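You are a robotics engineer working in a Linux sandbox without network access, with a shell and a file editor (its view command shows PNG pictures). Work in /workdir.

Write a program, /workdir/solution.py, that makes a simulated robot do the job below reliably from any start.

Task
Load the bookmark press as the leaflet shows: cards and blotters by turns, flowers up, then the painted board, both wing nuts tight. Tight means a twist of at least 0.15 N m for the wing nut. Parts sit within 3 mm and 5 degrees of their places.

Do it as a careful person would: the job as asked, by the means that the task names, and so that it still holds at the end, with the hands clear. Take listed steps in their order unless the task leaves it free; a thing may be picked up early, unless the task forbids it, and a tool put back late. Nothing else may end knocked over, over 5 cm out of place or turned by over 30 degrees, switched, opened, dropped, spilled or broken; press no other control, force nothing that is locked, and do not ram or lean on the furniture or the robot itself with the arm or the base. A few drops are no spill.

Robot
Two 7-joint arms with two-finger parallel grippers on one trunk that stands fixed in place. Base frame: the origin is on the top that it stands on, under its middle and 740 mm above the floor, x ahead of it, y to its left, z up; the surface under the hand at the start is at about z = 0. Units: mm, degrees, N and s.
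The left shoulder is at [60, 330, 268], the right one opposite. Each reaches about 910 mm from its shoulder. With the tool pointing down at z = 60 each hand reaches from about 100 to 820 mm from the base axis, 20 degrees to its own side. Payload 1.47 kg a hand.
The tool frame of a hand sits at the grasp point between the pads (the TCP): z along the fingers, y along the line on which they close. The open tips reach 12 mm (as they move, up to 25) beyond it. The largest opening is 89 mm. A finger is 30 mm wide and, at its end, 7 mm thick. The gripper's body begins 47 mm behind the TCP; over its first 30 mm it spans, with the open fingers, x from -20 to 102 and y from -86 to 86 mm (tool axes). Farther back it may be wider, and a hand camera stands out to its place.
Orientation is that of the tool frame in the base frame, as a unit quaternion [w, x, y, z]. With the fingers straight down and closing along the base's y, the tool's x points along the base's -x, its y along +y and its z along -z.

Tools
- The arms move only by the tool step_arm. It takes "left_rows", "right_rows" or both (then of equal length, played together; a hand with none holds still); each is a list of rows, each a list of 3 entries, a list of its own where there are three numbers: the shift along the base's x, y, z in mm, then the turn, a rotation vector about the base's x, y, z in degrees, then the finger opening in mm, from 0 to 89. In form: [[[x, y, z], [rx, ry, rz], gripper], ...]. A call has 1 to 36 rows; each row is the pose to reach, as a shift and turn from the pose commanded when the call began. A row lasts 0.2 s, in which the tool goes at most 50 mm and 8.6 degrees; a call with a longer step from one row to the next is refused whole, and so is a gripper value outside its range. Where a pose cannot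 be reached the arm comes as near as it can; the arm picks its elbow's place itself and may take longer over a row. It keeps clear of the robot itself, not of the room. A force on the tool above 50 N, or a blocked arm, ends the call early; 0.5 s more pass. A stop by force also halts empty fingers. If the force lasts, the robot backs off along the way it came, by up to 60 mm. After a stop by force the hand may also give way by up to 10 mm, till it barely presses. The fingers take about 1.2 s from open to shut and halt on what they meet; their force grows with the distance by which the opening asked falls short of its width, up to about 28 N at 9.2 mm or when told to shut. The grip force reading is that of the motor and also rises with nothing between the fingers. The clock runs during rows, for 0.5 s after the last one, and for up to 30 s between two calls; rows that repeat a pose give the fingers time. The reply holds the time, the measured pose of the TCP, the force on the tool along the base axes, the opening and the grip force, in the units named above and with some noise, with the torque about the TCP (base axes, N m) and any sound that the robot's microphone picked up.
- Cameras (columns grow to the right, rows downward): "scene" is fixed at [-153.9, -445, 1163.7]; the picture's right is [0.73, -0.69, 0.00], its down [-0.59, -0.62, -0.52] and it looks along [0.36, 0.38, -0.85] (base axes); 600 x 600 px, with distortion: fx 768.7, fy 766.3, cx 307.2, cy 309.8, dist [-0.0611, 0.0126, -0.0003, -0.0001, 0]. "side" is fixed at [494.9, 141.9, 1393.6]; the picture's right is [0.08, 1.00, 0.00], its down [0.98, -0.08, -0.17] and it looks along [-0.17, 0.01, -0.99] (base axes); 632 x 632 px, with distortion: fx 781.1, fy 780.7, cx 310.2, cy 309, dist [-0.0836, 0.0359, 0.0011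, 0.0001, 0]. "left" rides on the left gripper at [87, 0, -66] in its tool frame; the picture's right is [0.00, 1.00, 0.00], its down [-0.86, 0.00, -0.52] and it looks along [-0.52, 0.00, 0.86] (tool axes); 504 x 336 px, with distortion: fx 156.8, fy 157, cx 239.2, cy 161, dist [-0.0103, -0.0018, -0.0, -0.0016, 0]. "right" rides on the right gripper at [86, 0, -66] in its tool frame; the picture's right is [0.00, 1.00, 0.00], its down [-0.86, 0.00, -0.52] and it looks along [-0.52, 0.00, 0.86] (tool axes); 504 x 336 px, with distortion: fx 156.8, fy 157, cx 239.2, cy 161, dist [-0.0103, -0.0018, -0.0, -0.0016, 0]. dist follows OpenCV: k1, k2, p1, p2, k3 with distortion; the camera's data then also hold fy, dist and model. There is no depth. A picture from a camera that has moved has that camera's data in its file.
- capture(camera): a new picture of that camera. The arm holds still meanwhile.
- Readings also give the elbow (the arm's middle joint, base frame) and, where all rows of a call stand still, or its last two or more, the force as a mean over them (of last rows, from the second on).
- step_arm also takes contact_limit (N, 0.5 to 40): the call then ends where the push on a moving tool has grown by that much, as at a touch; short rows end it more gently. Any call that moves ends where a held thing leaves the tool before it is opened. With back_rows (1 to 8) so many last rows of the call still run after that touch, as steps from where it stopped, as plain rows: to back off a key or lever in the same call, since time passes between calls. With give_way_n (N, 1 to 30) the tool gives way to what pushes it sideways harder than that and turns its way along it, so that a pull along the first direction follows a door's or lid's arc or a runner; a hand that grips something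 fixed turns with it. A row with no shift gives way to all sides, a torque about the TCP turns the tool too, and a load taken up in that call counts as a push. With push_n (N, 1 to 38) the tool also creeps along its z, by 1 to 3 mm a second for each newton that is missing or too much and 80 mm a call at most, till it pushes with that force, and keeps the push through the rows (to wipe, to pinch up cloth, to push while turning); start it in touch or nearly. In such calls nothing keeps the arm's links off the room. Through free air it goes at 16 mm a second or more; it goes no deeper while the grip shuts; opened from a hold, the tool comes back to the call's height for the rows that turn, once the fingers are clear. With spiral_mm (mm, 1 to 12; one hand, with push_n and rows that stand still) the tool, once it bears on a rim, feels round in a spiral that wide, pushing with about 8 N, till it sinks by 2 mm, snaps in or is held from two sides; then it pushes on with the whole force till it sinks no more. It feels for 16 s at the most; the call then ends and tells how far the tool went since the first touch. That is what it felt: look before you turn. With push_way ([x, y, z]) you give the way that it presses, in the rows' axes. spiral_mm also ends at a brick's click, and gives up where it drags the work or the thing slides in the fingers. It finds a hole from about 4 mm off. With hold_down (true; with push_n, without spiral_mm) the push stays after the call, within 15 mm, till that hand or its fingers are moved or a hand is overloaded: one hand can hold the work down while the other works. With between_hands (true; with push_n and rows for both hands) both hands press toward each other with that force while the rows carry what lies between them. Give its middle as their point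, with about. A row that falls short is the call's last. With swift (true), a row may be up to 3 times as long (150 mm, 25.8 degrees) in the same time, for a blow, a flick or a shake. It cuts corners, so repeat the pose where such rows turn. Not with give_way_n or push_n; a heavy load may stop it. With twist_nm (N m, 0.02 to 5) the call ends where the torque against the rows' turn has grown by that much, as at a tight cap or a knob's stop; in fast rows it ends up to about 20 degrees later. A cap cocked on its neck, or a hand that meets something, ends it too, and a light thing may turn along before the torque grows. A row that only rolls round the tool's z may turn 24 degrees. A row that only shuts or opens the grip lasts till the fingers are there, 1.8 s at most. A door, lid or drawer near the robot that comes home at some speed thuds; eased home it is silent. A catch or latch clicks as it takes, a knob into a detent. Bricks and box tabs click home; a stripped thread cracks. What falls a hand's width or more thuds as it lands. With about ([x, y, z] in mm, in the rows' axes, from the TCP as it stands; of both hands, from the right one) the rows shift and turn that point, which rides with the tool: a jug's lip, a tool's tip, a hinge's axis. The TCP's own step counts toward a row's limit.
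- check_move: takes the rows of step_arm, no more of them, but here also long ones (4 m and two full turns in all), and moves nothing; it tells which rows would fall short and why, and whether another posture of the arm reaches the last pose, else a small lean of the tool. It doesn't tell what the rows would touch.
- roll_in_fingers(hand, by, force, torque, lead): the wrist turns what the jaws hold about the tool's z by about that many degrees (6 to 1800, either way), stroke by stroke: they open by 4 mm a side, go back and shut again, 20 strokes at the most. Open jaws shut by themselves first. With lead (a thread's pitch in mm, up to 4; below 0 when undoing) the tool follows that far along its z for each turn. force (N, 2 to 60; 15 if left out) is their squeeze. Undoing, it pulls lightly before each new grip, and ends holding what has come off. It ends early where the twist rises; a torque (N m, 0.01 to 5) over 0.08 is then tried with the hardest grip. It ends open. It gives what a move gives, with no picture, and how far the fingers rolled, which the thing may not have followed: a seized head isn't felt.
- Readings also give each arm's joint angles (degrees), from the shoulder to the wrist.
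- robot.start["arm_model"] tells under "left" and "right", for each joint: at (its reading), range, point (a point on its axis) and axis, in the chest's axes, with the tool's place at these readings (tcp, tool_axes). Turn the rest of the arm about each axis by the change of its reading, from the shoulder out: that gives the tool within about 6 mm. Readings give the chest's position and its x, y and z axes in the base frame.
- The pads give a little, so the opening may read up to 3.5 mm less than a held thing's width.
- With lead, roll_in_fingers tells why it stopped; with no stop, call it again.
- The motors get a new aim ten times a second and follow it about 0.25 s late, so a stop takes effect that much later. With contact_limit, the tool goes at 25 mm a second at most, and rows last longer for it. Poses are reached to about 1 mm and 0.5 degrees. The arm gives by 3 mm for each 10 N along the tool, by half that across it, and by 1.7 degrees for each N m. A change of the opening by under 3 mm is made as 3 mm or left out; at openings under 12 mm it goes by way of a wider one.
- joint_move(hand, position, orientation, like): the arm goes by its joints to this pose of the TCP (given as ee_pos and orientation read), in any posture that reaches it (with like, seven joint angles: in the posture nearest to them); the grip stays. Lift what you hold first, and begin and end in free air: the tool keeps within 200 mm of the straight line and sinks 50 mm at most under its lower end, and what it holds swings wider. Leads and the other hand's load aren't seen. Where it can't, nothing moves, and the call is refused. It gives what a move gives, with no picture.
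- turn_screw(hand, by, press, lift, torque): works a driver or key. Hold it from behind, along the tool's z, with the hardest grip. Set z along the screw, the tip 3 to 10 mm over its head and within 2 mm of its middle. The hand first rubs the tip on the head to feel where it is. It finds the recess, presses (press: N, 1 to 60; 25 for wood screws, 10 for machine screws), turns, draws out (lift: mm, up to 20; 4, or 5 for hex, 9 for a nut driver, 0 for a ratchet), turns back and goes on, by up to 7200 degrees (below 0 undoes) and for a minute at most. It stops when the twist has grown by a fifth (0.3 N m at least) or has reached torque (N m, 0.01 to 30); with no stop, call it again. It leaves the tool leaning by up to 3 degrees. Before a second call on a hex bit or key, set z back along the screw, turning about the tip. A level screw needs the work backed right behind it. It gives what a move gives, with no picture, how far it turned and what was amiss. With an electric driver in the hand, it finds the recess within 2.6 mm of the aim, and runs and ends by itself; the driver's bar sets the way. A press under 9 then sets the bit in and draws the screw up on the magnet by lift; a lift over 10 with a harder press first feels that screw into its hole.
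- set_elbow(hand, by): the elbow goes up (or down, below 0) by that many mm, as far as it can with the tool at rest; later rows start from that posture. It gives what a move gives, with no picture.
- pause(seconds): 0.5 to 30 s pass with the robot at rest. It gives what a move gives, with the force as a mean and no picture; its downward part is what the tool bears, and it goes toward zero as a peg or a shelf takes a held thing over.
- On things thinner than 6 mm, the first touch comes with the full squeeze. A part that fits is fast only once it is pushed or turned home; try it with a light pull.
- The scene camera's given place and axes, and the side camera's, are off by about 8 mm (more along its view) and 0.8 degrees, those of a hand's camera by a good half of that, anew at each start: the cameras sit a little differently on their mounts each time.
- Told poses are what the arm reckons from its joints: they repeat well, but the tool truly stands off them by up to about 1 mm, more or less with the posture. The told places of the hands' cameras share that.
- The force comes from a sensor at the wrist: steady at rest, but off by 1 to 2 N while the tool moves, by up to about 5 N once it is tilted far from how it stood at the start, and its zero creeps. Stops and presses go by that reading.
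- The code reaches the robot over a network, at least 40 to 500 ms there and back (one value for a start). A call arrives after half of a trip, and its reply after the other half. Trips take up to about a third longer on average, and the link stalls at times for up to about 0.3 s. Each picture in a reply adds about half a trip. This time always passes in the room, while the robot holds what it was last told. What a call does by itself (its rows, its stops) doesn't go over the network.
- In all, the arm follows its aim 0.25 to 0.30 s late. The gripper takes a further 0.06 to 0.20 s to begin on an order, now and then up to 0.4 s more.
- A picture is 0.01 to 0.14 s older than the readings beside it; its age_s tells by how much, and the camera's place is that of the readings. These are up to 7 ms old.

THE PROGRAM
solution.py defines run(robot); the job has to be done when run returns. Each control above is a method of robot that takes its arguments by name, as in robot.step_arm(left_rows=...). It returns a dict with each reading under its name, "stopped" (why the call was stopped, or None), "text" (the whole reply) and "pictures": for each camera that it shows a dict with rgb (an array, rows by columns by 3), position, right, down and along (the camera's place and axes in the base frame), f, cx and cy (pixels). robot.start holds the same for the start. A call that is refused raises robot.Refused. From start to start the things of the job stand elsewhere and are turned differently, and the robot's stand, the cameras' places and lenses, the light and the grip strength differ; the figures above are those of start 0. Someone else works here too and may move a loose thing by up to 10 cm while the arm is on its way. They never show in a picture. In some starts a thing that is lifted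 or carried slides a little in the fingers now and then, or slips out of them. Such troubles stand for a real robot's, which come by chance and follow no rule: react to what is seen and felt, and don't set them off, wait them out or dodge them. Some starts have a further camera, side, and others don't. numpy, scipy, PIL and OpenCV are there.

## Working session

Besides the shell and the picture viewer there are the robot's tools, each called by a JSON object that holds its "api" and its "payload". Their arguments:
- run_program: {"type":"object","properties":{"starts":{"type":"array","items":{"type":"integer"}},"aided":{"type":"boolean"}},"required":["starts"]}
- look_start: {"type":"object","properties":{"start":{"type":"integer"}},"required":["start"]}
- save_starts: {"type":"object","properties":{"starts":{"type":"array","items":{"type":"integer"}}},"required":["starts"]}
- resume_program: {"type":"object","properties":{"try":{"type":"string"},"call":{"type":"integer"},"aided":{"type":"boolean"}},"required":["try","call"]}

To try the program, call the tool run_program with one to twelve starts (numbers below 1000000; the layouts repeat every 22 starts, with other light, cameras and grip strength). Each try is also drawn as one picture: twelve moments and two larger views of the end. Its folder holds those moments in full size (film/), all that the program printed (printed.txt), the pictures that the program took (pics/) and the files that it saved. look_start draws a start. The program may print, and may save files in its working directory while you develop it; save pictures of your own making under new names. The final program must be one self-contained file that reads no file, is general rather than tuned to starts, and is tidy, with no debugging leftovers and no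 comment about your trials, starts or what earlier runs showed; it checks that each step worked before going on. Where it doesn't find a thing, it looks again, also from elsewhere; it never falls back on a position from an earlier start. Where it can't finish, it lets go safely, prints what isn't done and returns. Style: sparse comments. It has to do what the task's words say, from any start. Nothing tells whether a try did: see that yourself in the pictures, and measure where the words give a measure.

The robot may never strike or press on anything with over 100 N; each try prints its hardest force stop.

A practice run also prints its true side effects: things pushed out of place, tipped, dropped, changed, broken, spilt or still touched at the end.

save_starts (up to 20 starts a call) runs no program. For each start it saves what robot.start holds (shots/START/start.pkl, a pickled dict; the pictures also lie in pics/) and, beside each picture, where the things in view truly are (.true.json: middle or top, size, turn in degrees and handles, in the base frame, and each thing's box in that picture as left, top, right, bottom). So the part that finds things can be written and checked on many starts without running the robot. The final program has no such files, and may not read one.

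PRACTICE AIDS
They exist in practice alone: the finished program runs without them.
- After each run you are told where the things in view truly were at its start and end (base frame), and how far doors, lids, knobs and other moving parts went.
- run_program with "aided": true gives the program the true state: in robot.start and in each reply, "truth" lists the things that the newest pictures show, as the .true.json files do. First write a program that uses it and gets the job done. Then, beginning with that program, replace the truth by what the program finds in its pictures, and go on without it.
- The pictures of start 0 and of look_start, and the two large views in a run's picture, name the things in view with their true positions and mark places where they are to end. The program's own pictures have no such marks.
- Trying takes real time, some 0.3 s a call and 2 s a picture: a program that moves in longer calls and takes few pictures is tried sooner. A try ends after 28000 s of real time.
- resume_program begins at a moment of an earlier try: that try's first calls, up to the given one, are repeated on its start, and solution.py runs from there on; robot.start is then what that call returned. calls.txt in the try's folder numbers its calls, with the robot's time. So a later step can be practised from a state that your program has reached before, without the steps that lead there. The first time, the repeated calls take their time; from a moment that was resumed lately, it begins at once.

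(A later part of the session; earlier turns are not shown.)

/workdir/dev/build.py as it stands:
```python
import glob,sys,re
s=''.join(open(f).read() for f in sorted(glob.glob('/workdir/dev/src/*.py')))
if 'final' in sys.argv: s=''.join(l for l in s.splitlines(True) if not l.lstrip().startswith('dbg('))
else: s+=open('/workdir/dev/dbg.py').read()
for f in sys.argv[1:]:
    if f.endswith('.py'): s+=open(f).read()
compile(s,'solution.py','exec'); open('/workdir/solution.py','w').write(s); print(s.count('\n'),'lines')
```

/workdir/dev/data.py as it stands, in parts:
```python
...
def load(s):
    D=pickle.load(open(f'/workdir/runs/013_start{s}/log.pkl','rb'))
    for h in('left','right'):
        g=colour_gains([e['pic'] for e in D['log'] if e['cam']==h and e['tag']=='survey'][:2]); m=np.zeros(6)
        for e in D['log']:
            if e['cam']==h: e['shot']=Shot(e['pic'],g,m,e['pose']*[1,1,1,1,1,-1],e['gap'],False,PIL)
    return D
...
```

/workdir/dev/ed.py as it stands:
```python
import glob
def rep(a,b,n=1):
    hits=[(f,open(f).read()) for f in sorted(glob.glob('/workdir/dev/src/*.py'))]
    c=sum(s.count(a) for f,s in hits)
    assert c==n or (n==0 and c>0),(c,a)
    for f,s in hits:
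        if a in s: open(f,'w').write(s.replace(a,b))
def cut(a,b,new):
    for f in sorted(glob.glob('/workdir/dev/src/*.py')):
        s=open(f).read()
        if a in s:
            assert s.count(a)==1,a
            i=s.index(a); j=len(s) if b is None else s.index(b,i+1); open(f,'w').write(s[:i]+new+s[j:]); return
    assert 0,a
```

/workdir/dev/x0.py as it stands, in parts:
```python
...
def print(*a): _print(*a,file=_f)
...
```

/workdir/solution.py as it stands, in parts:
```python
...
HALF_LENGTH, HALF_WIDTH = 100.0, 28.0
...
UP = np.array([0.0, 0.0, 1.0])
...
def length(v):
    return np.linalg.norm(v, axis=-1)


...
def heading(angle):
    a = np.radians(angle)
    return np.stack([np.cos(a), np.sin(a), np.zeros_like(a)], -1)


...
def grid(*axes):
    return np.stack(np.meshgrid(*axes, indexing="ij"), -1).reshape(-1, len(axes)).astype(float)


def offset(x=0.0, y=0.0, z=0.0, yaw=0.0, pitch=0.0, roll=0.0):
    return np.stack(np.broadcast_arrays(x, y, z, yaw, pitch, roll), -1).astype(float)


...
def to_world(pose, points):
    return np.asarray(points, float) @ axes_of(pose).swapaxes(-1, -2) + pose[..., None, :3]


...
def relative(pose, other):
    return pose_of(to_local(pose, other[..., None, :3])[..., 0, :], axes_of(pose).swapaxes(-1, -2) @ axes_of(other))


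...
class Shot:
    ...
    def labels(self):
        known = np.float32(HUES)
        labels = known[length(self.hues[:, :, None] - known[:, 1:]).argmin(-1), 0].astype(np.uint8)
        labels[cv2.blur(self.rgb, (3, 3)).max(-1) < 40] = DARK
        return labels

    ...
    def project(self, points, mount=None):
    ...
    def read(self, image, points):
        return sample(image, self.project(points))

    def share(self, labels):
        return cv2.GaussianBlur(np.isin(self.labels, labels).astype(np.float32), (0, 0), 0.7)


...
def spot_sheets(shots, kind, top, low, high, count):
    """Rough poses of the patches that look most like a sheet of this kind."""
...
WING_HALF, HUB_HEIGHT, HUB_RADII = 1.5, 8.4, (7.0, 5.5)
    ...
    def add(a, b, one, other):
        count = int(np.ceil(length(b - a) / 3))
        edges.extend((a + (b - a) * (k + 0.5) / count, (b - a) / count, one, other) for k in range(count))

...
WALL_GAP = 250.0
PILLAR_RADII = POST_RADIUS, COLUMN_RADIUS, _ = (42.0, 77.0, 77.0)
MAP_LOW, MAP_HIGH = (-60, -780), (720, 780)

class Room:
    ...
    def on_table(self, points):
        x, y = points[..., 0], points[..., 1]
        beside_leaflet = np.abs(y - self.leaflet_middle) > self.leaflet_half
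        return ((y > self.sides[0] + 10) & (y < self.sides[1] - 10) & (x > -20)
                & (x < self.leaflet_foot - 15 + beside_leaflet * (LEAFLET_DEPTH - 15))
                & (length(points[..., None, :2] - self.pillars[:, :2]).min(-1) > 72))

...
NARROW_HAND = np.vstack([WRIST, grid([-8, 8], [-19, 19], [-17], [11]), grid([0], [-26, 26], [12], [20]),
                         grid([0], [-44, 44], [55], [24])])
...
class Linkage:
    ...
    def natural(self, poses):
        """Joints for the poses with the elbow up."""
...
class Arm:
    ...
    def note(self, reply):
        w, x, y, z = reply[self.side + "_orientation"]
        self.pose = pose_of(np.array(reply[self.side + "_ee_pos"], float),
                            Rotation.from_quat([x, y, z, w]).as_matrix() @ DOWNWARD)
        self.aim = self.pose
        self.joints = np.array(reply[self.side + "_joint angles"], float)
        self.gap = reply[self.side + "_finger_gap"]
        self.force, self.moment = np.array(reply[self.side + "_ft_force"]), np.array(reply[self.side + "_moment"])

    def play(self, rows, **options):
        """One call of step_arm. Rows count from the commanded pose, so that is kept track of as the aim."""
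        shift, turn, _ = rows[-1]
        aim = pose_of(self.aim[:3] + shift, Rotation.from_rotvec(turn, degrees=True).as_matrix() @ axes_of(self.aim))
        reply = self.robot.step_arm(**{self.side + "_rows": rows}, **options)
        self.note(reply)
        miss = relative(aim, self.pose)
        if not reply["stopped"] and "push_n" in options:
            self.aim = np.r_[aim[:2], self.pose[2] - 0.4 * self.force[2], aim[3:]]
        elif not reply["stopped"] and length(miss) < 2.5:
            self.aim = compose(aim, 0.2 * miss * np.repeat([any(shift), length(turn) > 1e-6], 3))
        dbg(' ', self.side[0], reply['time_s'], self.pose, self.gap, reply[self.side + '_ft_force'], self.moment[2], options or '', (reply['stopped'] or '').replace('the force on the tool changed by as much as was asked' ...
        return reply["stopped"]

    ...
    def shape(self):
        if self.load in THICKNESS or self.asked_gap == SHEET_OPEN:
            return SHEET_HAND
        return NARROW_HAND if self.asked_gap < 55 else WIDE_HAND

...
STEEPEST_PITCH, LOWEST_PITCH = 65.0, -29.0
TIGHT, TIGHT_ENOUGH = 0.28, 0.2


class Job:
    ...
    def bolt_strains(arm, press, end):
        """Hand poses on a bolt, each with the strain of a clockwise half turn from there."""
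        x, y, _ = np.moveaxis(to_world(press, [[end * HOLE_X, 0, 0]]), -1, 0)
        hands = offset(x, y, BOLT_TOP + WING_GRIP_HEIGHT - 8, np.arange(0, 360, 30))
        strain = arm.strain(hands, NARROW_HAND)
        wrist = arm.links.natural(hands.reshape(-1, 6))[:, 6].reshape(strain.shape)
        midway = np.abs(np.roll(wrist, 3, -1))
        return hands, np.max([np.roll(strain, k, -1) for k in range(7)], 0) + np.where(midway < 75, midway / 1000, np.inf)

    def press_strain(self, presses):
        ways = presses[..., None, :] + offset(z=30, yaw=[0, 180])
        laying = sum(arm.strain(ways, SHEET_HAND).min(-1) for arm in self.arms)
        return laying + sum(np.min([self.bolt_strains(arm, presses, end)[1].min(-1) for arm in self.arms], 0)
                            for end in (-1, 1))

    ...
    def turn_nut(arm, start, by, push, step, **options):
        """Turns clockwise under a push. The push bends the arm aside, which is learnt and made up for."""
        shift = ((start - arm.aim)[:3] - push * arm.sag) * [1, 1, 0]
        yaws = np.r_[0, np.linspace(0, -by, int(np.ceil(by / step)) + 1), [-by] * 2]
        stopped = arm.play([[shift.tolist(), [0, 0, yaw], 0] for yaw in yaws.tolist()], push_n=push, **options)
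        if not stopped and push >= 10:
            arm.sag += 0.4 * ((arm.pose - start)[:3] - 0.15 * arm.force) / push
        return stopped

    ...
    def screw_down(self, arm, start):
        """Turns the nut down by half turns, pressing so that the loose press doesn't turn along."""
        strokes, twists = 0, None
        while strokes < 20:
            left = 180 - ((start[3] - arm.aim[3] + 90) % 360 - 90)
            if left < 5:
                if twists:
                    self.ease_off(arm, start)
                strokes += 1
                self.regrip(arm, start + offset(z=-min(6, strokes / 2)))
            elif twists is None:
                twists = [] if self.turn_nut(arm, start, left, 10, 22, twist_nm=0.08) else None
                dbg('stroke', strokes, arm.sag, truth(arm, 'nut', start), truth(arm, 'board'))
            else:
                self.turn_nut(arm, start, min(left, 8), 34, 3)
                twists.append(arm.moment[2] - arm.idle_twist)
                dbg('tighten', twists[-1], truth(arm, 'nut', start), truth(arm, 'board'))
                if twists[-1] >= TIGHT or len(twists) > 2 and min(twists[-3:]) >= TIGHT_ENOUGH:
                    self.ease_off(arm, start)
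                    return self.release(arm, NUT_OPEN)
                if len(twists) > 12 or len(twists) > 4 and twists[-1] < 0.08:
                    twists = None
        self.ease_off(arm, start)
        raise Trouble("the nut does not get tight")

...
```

```bash
cd /workdir && python - <<'E'
exec(open('dev/ed.py').read())
rep('''        self.note(reply)
        miss = relative(aim, self.pose)
        if not reply["stopped"] and "push_n" in options:
''','''        self.note(reply)
        miss = relative(aim, self.pose)
        if not (reply["stopped"] or self.fell_short) and "push_n" in options:
''')
rep('''        self.gap = reply[self.side + "_finger_gap"]
''','''        self.gap, self.fell_short = reply[self.side + "_finger_gap"], "out of reach" in reply["text"]
''')
rep('''        if not stopped and push >= 10:
            arm.sag += 0.4 * ((arm.pose - start)[:3] - 0.15 * arm.force) / push
''','''        if arm.fell_short:
            arm.sag /= 2
        elif not stopped and push >= 10:
            arm.sag = np.clip(arm.sag + 0.4 * ((arm.pose - start)[:3] - 0.15 * arm.force) / push, -0.3, 0.3)
''')
rep('''            else:
                self.turn_nut(arm, start, min(left, 8), 34, 3)
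''','''            else:
                if arm.force[2] < 8:
                    self.turn_nut(arm, start, 0, 16, 3)
                self.turn_nut(arm, start, min(left, 8), 34, 3)
''')
rep('''        strain = arm.strain(hands, NARROW_HAND)
        wrist = arm.links.natural(hands.reshape(-1, 6))[:, 6].reshape(strain.shape)
        midway = np.abs(np.roll(wrist, 3, -1))
''','''        joints = arm.links.natural(hands.reshape(-1, 6)).reshape(hands.shape[:-1] + (7,))
        strain = arm.strain(hands, NARROW_HAND) + np.exp(np.minimum(joints[..., 3] - FOLDED_ELBOW, 3) / 1.5)
        midway = np.abs(np.roll(joints[..., 6], 3, -1))
''')
rep('''TIGHT, TIGHT_ENOUGH = 0.28, 0.2
''','''FOLDED_ELBOW = 177.0
TIGHT, TIGHT_ENOUGH = 0.28, 0.2
''')
E
python dev/build.py && python - <<'E'
import pickle,json,glob,os,sys
os.chdir('/tmp'); sys.path.insert(0,'/workdir')
import solution as S, numpy as np
for k in range(22):
    s=pickle.load(open(f'/workdir/shots/{k}/start.pkl','rb'))
    class R: start=s; Refused=Exception
    j=S.Job(R)
    b=None
    for f in glob.glob(f'/workdir/shots/{k}/pics/*.true.json'):
        for t in json.load(open(f))['things']:
            if t['name']=='press base': b=t
    j.room.leaflet_foot=600
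    p=S.offset(*b['centre'][:2],14,b['yaw']); j.room.press=p
    out=[]
    for e in(-1,1):
        for a in j.arms:
            h,st=j.bolt_strains(a,p,e); out.append((round(st.min(),2),round(a.links.natural(h)[st.argmin(),3])))
    print(k,p[[0,1,3]],round(float(j.press_strain(p)),2),out)
print(s['text'][:300])
E
```

```text
1890 lines
0 [313. 151. -97.] 0.03 [(0.02, 166), (0.02, 88), (0.02, 151), (0.0, 128)]
1 [ 350.  131. -116.] 0.03 [(0.01, 153), (0.02, 86), (0.02, 148), (0.01, 129)]
2 [324.  97.  17.] 0.02 [(0.01, 159), (0.01, 134), (0.0, 142), (0.01, 104)]
3 [ 305.  145. -171.] 0.03 [(0.0, 149), (0.01, 98), (0.04, 170), (0.02, 123)]
4 [406. 124. 168.] 0.02 [(0.01, 125), (0.02, 91), (0.01, 157), (0.0, 111)]
5 [ 72. 130.   1.] inf [(inf, 178), (0.62, 129), (1.27, 177), (0.16, 128)]
6 [121. 191.  21.] inf [(inf, 186), (inf, 123), (inf, 185), (inf, 104)]
7 [292. 150. -17.] 0.14 [(1.45, 177), (0.13, 114), (0.01, 148), (0.01, 108)]
8 [231. 222.  94.] inf [(0.04, 170), (0.02, 120), (inf, 186), (1.24, 76)]
9 [ 175. -132.    6.] 1.16 [(0.92, 127), (inf, 182), (0.01, 122), (0.02, 165)]
10 [209. 113.  24.] 0.07 [(0.16, 169), (0.04, 139), (0.02, 164), (0.01, 115)]
11 [242. 171. -86.] 0.27 [(inf, 182), (0.19, 92), (0.01, 161), (0.01, 130)]
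12 [259. 121. 178.] 0.08 [(0.01, 152), (0.0, 114), (0.18, 174), (0.07, 128)]
13 [229. -92.  41.] 0.26 [(0.24, 124), (2.82, 178), (0.0, 135), (0.01, 148)]
14 [226. 199.  21.] inf [(inf, 184), (inf, 119), (0.03, 169), (0.02, 92)]
15 [ 388. -115. -149.] 0.02 [(0.02, 104), (0.01, 127), (0.0, 108), (0.01, 160)]
16 [ 380.  106. -110.] 0.03 [(0.01, 147), (0.02, 88), (0.02, 139), (0.01, 129)]
17 [275. 200. -30.] inf [(inf, 186), (inf, 98), (0.0, 156), (0.0, 104)]
18 [ 349. -154.   91.] 0.03 [(0.02, 83), (0.02, 161), (0.01, 122), (0.02, 145)]
19 [373. 144. 126.] 0.03 [(0.01, 134), (0.02, 110), (0.01, 164), (0.01, 94)]
20 [289.  62.  15.] 0.02 [(0.01, 157), (0.01, 143), (0.01, 144), (0.01, 117)]
21 [ 374.  243. -144.] 0.05 [(0.01, 146), (inf, 16), (0.01, 166), (0.01, 100)]
time_s: 0.0
left_ee_pos: [413.1, 209.5, 305.1]
left_orientation: [0.0, 0.0, 1.0, 0.0]
left_ft_force: [0.0, 0.0, 0.0]
left_moment: [0.0, 0.0, 0.0]
left_finger_gap: 88.9
left_grip_force: 0.0
left_joint angles: [37.9, -21.6, -16.0, 124.7, -6.0, 76.2, -155.6]
left_elbow: [21.0, 379.1, 559.2]
right_ee_po
```

```bash
cd /workdir && ls runs | wc -l; ls runs/031_start0; grep -l -E "'T', \[[^]]*\], [-0-9.]+, 1[5-8][0-9]\)" runs/*/out.txt; cat dev/drop_sheets.py; cat dev/ev.sh dev/sh.py
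```

```text
141
calls.txt
film
film.png
out.txt
pics
printed.txt
shots.pkl
solution.py
runs/027_start20/out.txt
runs/030_start18/out.txt
runs/031_start0/out.txt
runs/031_start10/out.txt


_thread = Job.thread_sheet
_rng = [None]; _dropped = {}
def _thread_drop(self, arm, press):
    rng = _rng[0]
    if _dropped.get(self.layers + 1, 0) < 1 and rng.random() < 0.7:
        _dropped[self.layers + 1] = 1
        mode = rng.choice(5, p=[0.2, 0.2, 0.25, 0.08, 0.27])
        over = offset(*press[:2], BOLT_TOP + THICKNESS[arm.load], press[3])
        hand = compose(over, inverse(arm.held))
        if mode <= 1:
            arm.approach(hand[None], above=15)
            if mode:
                arm.held = self.sheet_in_hand(arm, PINCHED)
                arm.move(compose(over + rng.normal(0, [1, 1, 0, 0.7, 0, 0]), inverse(arm.held)) + offset(z=rng.uniform(2, 9)), 10)
            else:
                arm.move(arm.aim + rng.normal(0, [1.5, 1.5, 0, 1, 0, 0]))
        elif mode == 4:
            hands = compose(offset(*hand[:2], 85, hand[3]), offset(rng.uniform(-25, 25, 20), rng.uniform(4, 45, 20) * rng.choice([-1, 1], 20), 0, rng.uniform(-3, 3, 20)))
            arm.approach(hands, np.arange(20) / 3)
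        else:
            k = rng.random() ** 0.7 if mode == 2 else 1.5
            hands = compose(offset(*hand[:2], 85, hand[3]), offset(rng.uniform(-70, 70, 20) * k, rng.uniform(-75, 75, 20) * k, 0, rng.uniform(-35, 35, 20) * k))
            arm.approach(hands, np.arange(20) / 3)
        where = relative(press, arm.pose)
        arm.grip(60); arm.grip(SHEET_GRIP)
        arm.rise(60); arm.shoot()
        dbg('DROP', self.layers + 1, arm.load, mode, where, truth(arm, arm.load, arm.pose), truth(arm, 'base'))
        raise Trouble('dropped')
    _dropped[self.layers + 1] = 1
    return _thread(self, arm, press)
Job.thread_sheet = _thread_drop
_steps = Job.steps
Job.steps = lambda self: list(_steps(self))[:-2]
_persist = Job.persist
Job.persist = lambda self, step: _persist(self, step, 5)
_run2 = run
def run(robot):
    _rng[0] = np.random.default_rng(int(np.asarray(robot.start['pictures']['right']['rgb']).astype(int).sum()))
    _run2(robot)
#!/bin/bash
awk '/^shot/{s=$2; next} /^(DROP|TROUBLE|STEP|press |fallen|truly|bites|part|felt|grasp|threaded|bolts|sheet|nut |survey)/{print NR" #"s" "$0}' /workdir/runs/$1/out.txt | grep -v "${2:-^\$}" | cut -c1-${3:-215}
exec(open('/workdir/dev/data.py').read())
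def shots_of(run):
    f=open(glob.glob(f'/workdir/runs/{run}/shots.pkl')[0],'rb'); out=[]
    while True:
        try: p,g,m,pose,gap,hold,side,T=pickle.load(f)
        except EOFError: return out
        p['rgb']=cv2.imdecode(p['rgb'],1); s=Shot(p,g,m,pose,gap,PIL); s.side=side; s.T=T; out.append(s)
def tr(s,n): return [t for t in s.T if n in t['name'] and 'tray' not in t['name']]
if __name__=='__main__' and sys.argv[0].endswith('sh.py'):
    ims=[]
    for a in sys.argv[1:]:
        if 'start' in a: S=shots_of(a)
        elif a.endswith('l'): ims.append(PAL[S[int(a[:-1])].labels])
        else: ims.append(S[int(a)].raw)
    save('/workdir/dev/m0.png',tile(ims,2 if len(ims)<=4 else 3))
```

```bash
cd /workdir && grep -n -E "'T', \[[^]]*\], [-0-9.]+, 1[5-8][0-9]\)" runs/*/out.txt | cut -c1-260 | head -30; grep -c "^DROP" runs/0{28,29,30,31}*/out.txt | awk -F: '{s+=$2} END{print s}'; for d in runs/032*; do echo $d; cat $d/printed.txt; done; cat dev/data.py
```

```text
runs/027_start20/out.txt:172:nut right [ 123.41 -268.24 5.09] [ 114.99 -283.72 0. 123.73 0. 0. ] [ 114.99 -283.72 9. ] -0.04 0.07 ('T', [146.0, -251.0, 27.0], 38.0, 179)
runs/030_start18/out.txt:878:sheet [336.65 271.32 14.18 166.6 3.57 9.8 ] ('T', [337.0, 271.0, 12.0], -14.0, 170)
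runs/030_start18/out.txt:895:threaded 0 [ 0.48 0.28 -6.71 0.3 -0.5 -0.18] ('T', [348.0, -153.0, 46.0], -90.0, 179) ('T', [348.0, -154.0, 25.0], 90.0, 0)
runs/031_start0/out.txt:471:truly ('T', [362.0, 146.0, 13.0], -97.0, 156) ('T', [313.0, 151.0, 25.0], -97.0, 0)
runs/031_start0/out.txt:497:truly ('T', [368.0, 145.0, 11.0], -97.0, 161) ('T', [313.0, 151.0, 25.0], -97.0, 0)
runs/031_start0/out.txt:523:truly ('T', [368.0, 144.0, 2.0], -97.0, 180) ('T', [298.0, 152.0, 25.0], -98.0, 0)
runs/031_start0/out.txt:549:truly ('T', [368.0, 144.0, 2.0], -97.0, 180) ('T', [298.0, 152.0, 25.0], -98.0, 0)
runs/031_start0/out.txt:666:sheet [381.32 141.79 4.05 83.57 0.22 -1.09] ('T', [381.0, 142.0, 2.0], -97.0, 180)
runs/031_start0/out.txt:725:truly ('T', [354.0, 146.0, 11.0], -98.0, 161) ('T', [298.0, 152.0, 25.0], -98.0, 0)
runs/031_start0/out.txt:753:truly ('T', [353.0, 145.0, 2.0], -98.0, 180) ('T', [282.0, 153.0, 25.0], -98.0, 0)
runs/031_start0/out.txt:778:truly ('T', [353.0, 145.0, 2.0], -98.0, 180) ('T', [283.0, 153.0, 25.0], -98.0, 0)
runs/031_start0/out.txt:896:sheet [352.97 145.7 4.39 -97.67 -0.38 1.14] ('T', [353.0, 145.0, 2.0], -98.0, 180)
runs/031_start0/out.txt:914:threaded 0 [ 0.38 0.27 -6.88 0.32 0.93 -0.22] ('T', [273.0, 153.0, 46.0], -98.0, 179) ('T', [274.0, 154.0, 25.0], -98.0, 0)
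runs/031_start0/out.txt:1663:truly ('T', [261.0, 153.0, 22.0], -98.0, 180) ('T', [262.0, 153.0, 25.0], -98.0, 0)
runs/031_start10/out.txt:608:truly ('T', [228.0, 67.0, 13.0], -156.0, 156) ('T', [209.0, 113.0, 25.0], 24.0, 0)
runs/031_start10/out.txt:719:sheet [576.6 556.95 4.85 92.42 -0.14 1.45] ('T', [577.0, 558.0, 2.0], -88.0, 180)
runs/031_start10/out.txt:737:threaded 0 [ 0.71 0.15 -8. -0.17 0.12 0.24] ('T', [208.0, 113.0, 45.0], -156.0, 180) ('T', [209.0, 113.0, 25.0], 24.0, 0)
runs/031_start10/out.txt:1153:threaded 0 [ 0.25 0.17 -6.77 0.06 -0.23 0.15] ('T', [214.0, 101.0, 22.0], -156.0, 180) ('T', [213.0, 102.0, 25.0], 24.0, 0)
136
runs/032_start110
The press is loaded and both wing nuts are tight.
runs/032_start111
Looking again: the left hand did not arrive (stopped in row 15 (left hand): the held thing left the tool; the commanded pose is now the measured one).
Looking again: the right hand did not arrive (stopped in row 8 (right hand): the held thing left the tool; the commanded pose is now the measured one).
Looking again: the right hand did not arrive (stopped in row 5 (right hand): the held thing left the tool; the commanded pose is now the measured one).
Looking again: the nut is not where it should be.
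The press is loaded and both wing nuts are tight.
runs/032_start113
Looking again: the fern is not where it was.
Looking again: no wing nut is to be seen.
The press is loaded and both wing nuts are tight.
runs/032_start115
Looking again: row 1 steps farther than a row can; nothing moved.
The press is loaded and both wing nuts are tight.
runs/032_start118
Looking again: the right hand did not arrive (stopped in row 7 (right hand): the held thing left the tool; the commanded pose is now the measured one).
Looking again: the left hand did not arrive (stopped in row 7 (left hand): the held thing left the tool; the commanded pose is now the measured one).
Looking again: the right hand did not arrive (stopped in row 15 (right hand): the held thing left the tool; the commanded pose is now the measured one).
The press is loaded and both wing nuts are tight.
runs/032_start119
Looking again: the right hand did not arrive (stopped in row 3 (right hand): the held thing left the tool; the commanded pose is now the measured one).
Looking again: the left hand did not arrive (stopped in row 8 (left hand): the held thing left the tool; the commanded pose is now the measured one).
Looking again: the stack is not as high as it should be.
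Looking again: the stack is not as high as it should be.
The press is loaded and both wing nuts are tight.
runs/032_start120
The press is loaded and both wing nuts are tight.
runs/032_start123
Looking again: the right hand did not arrive (stopped in row 1 (right hand): the held thing left the tool; the commanded pose is now the measured one).
The press is loaded and both wing nuts are tight.
runs/032_start125
The press is loaded and both wing nuts are tight.
runs/032_start129
Looking again: the right hand did not arrive (stopped in row 5 (right hand): the held thing left the tool; the commanded pose is now the measured one).
Looking again: the left hand did not arrive (stopped in row 19 (left hand): the held thing left the tool; the commanded pose is now the measured one).
Looking again: the right hand did not arrive (stopped in row 5 (right hand): the held thing left the tool; the commanded pose is now the measured one).
Looking again: the right hand did not arrive (out of reach).
Looking again: the right hand did not arrive (stopped in row 10 (right hand): the held thing left the tool; the commanded pose is now the measured one).
Looking again: the left hand did not arrive (stopped in row 7 (left hand): the held thing left the tool; the commanded pose is now the measured one).
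The press is loaded and both wing nuts are tight.
runs/032_start130
Looking again: the card does not go over the bolts.
The press is loaded and both wing nuts are tight.
runs/032_start131
The press is loaded and both wing nuts are tight.
import pickle,glob,sys,time
open('/tmp/all.py','w').write(''.join(open(f).read() for f in sorted(glob.glob('/workdir/dev/src/*.py')))); exec(compile(open('/tmp/all.py').read(),'/tmp/all.py','exec'))
def dbg(*a): VERB and print(*a)
VERB=0
truth=keep=lambda *a:""
PIL=np.array([[0,0,0],[60,330,0],[60,-330,0.]])
PAL=np.uint8([[90,140,220],[200,200,200],[120,200,120],[200,140,60],[255,150,200],[240,240,80],[0,100,0],[255,0,0],[0,0,0]])
KIND={'press base':'base','corrugated card':'card','daisy blotter':'daisy','fern blotter':'fern','painted board':'board'}
ST=[0,2,3,5,7,8,10,11,13,15,18,20]
def load(s):
    D=pickle.load(open(f'/workdir/runs/013_start{s}/log.pkl','rb'))
    for h in('left','right'):
        g=colour_gains([e['pic'] for e in D['log'] if e['cam']==h and e['tag']=='survey'][:2]); m=np.zeros(6)
        for e in D['log']:
            if e['cam']==h: e['shot']=Shot(e['pic'],g,m,e['pose']*[1,1,1,1,1,-1],e['gap'],False,PIL)
    return D
def save(name,im): cv2.imwrite(name,np.clip(im,0,255).astype(np.uint8)[...,::-1])
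def tile(ims,n):
    ims=list(ims); ims+=[ims[0]*0]*(-len(ims)%n)
    return np.vstack([np.hstack(ims[i:i+n]) for i in range(0,len(ims),n)])
np.set_printoptions(suppress=True,precision=2,linewidth=200)
```

```bash
cd /workdir && python dev/build.py final && cat > dev/lint.py <<'E'
import ast,re,collections
s=open('/workdir/solution.py').read(); t=ast.parse(s)
loads=collections.Counter()
for n in ast.walk(t):
    if isinstance(n,ast.Name) and isinstance(n.ctx,ast.Load): loads[n.id]+=1
    if isinstance(n,ast.Attribute) and isinstance(n.ctx,ast.Load): loads[n.attr]+=1
for n in t.body:
    if isinstance(n,ast.Assign):
        for x in ast.walk(n):
            if isinstance(x,ast.Name) and isinstance(x.ctx,ast.Store) and not loads[x.id]: print('unused const',x.id)
for n in ast.walk(t):
    if isinstance(n,(ast.FunctionDef,ast.ClassDef)) and not loads[n.name] and n.name not in('run','__init__'): print('unused def',n.name)
    if isinstance(n,ast.Attribute) and isinstance(n.ctx,ast.Store) and not loads[n.attr]: print('unused attr',n.attr)
    if isinstance(n,ast.FunctionDef):
        L={x.id for x in ast.walk(n) if isinstance(x,ast.Name) and isinstance(x.ctx,ast.Load)}
        for x in ast.walk(n):
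            if isinstance(x,ast.Name) and isinstance(x.ctx,ast.Store) and x.id not in L and x.id!='_': print('unused local',n.name,x.id)
            if isinstance(x,ast.arg) and x.arg not in L: print('unused arg',n.name,x.arg)
import builtins
defined={x.id for x in ast.walk(t) if isinstance(x,ast.Name) and isinstance(x.ctx,ast.Store)}|{x.arg for x in ast.walk(t) if isinstance(x,ast.arg)}|{x.name for x in ast.walk(t) if isinstance(x,(ast.FunctionDef,ast.ClassDef,ast.ExceptHandler))}|{(x.asname or x.name) for x in ast.walk(t) if isinstance(x,ast.alias)}|set(dir(builtins))
for x in ast.walk(t):
    if isinstance(x,ast.Name) and x.id not in defined: print('undefined',x.id,x.lineno)
for i,l in enumerate(s.splitlines()):
    if len(l)>120: print(i+1,len(l),l)
E
python dev/lint.py
```

```text
1825 lines
unused const _
343 121         return np.concatenate([(x - prior) / spread] + [weight * (shot.project(to_world(x[:6], points)) - pixels).ravel()
443 129     return grid(np.linspace(-1, 1, counts[0]), np.linspace(-1, 1, counts[1]), [0]) * [HALF_LENGTH - inset, HALF_WIDTH - inset, 0]
447 122     """For a sheet at the press: what speaks for it, against it where the press can't hide it, and against it anywhere."""
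450 133         return cv2.fillConvexPoly(np.zeros(shot.labels.shape, np.float32), cv2.convexHull(np.int32(corners.reshape(-1, 2) + 0.5)), 1)
457 123     images = np.dstack([ground * (1 - whole) * np.isin(patches, patches[whole > 0]) + shot.share(list(own - others)) * top,
523 122         add(HUB_RADII[0] * heading(angle), HUB_RADII[1] * heading(angle) + HUB_HEIGHT * UP, behind + slope, ahead + slope)
592 127             states = grid(near[0] + shifts, near[1] + shifts, [floor], np.arange(0, 360 if roll else 180, 15), pitches, [roll])
668 121         shoulders = [np.add(start["arm_model"][side]["point"][0], start["chest position"]) for side in ("left", "right")]
1163 123         spotted = {kind: [pose for pose in spot_sheets(shots, kind, top, MAP_LOW, MAP_HIGH, 7) if self.room.on_table(pose)]
1468 122         return hands, np.max([np.roll(strain, k, -1) for k in range(7)], 0) + np.where(midway < 75, midway / 1000, np.inf)
1509 122                 self.sheets[kind] = spot_sheets(shots, kind, 20, board[:2] - 330, board[:2] + 330, 1) or self.sheets[kind]
1597 125         costs = (3 * np.minimum(strain, 1.5).mean(1) + length(places - self.room.press[:3]) / 600 + np.exp((36 - room) / 15))
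```

```bash
cd /workdir && python - <<'E'
exec(open('dev/ed.py').read())
rep('''        return np.concatenate([(x - prior) / spread] + [weight * (shot.project(to_world(x[:6], points)) - pixels).ravel()
                                                        for shot, (points, pixels) in zip(shots, holes)])
''','''        off = [shot.project(to_world(x[:6], points)) - pixels for shot, (points, pixels) in zip(shots, holes)]
        return np.concatenate([(x - prior) / spread] + [weight * miss.ravel() for miss in off])
''')
rep('''    return grid(np.linspace(-1, 1, counts[0]), np.linspace(-1, 1, counts[1]), [0]) * [HALF_LENGTH - inset, HALF_WIDTH - inset, 0]
''','''    along, across = (np.linspace(-1, 1, count) for count in counts)
    return grid(along * (HALF_LENGTH - inset), across * (HALF_WIDTH - inset), [0])
''')
rep('''"""For a sheet at the press: what speaks for it, against it where the press can't hide it, and against it anywhere."""''',
'''"""What speaks for a sheet at the press, against it where the press can't hide it, and against it anywhere."""''')
rep('''        return cv2.fillConvexPoly(np.zeros(shot.labels.shape, np.float32), cv2.convexHull(np.int32(corners.reshape(-1, 2) + 0.5)), 1)
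''','''        hull = cv2.convexHull(np.int32(corners.reshape(-1, 2) + 0.5))
        return cv2.fillConvexPoly(np.zeros(shot.labels.shape, np.float32), hull, 1)
''')
rep('''    images = np.dstack([ground * (1 - whole) * np.isin(patches, patches[whole > 0]) + shot.share(list(own - others)) * top,
''','''    adjoining = np.isin(patches, patches[whole > 0]) * (1 - whole)
    images = np.dstack([ground * adjoining + shot.share(list(own - others)) * top,
''')
rep('''        add(HUB_RADII[0] * heading(angle), HUB_RADII[1] * heading(angle) + HUB_HEIGHT * UP, behind + slope, ahead + slope)
''','''        foot, head = np.outer(HUB_RADII, heading(angle))
        add(foot, head + HUB_HEIGHT * UP, behind + slope, ahead + slope)
''')
rep('''            states = grid(near[0] + shifts, near[1] + shifts, [floor], np.arange(0, 360 if roll else 180, 15), pitches, [roll])
''','''            yaws = np.arange(0, 360 if roll else 180, 15)
            states = grid(near[0] + shifts, near[1] + shifts, [floor], yaws, pitches, [roll])
''')
rep('''        shoulders = [np.add(start["arm_model"][side]["point"][0], start["chest position"]) for side in ("left", "right")]
        self.pillars = np.vstack([np.zeros(3)] + shoulders) * [1, 1, 0]
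''','''        shoulders = [start["arm_model"][side]["point"][0] for side in ("left", "right")]
        self.pillars = np.vstack([np.zeros(3), np.add(shoulders, start["chest position"])]) * [1, 1, 0]
''')
rep('''        spotted = {kind: [pose for pose in spot_sheets(shots, kind, top, MAP_LOW, MAP_HIGH, 7) if self.room.on_table(pose)]
''','''        spotted = {kind: list(filter(self.room.on_table, spot_sheets(shots, kind, top, MAP_LOW, MAP_HIGH, 7)))
''')
rep('''        return hands, np.max([np.roll(strain, k, -1) for k in range(7)], 0) + np.where(midway < 75, midway / 1000, np.inf)
''','''        worst = np.max([np.roll(strain, k, -1) for k in range(7)], 0)
        return hands, worst + np.where(midway < 75, midway / 1000, np.inf)
''')
rep('''                self.sheets[kind] = spot_sheets(shots, kind, 20, board[:2] - 330, board[:2] + 330, 1) or self.sheets[kind]
''','''                uncovered = spot_sheets(shots, kind, 20, board[:2] - 330, board[:2] + 330, 1)
                self.sheets[kind] = uncovered or self.sheets[kind]
''')
rep('''        costs = (3 * np.minimum(strain, 1.5).mean(1) + length(places - self.room.press[:3]) / 600 + np.exp((36 - room) / 15))
''','''        costs = (3 * np.minimum(strain, 1.5).mean(1) + length(places - self.room.press[:3]) / 600
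                 + np.exp((36 - room) / 15))
''')
rep('''PILLAR_RADII = POST_RADIUS, COLUMN_RADIUS, _ = (42.0, 77.0, 77.0)
''','''POST_RADIUS, COLUMN_RADIUS = 42.0, 77.0
PILLAR_RADII = (POST_RADIUS, COLUMN_RADIUS, COLUMN_RADIUS)
''')
E
python dev/build.py final && python dev/lint.py; cp -r dev/src dev/src_033; grep -n "dbg\|truth\|keep(" solution.py
```

```text
1834 lines
```

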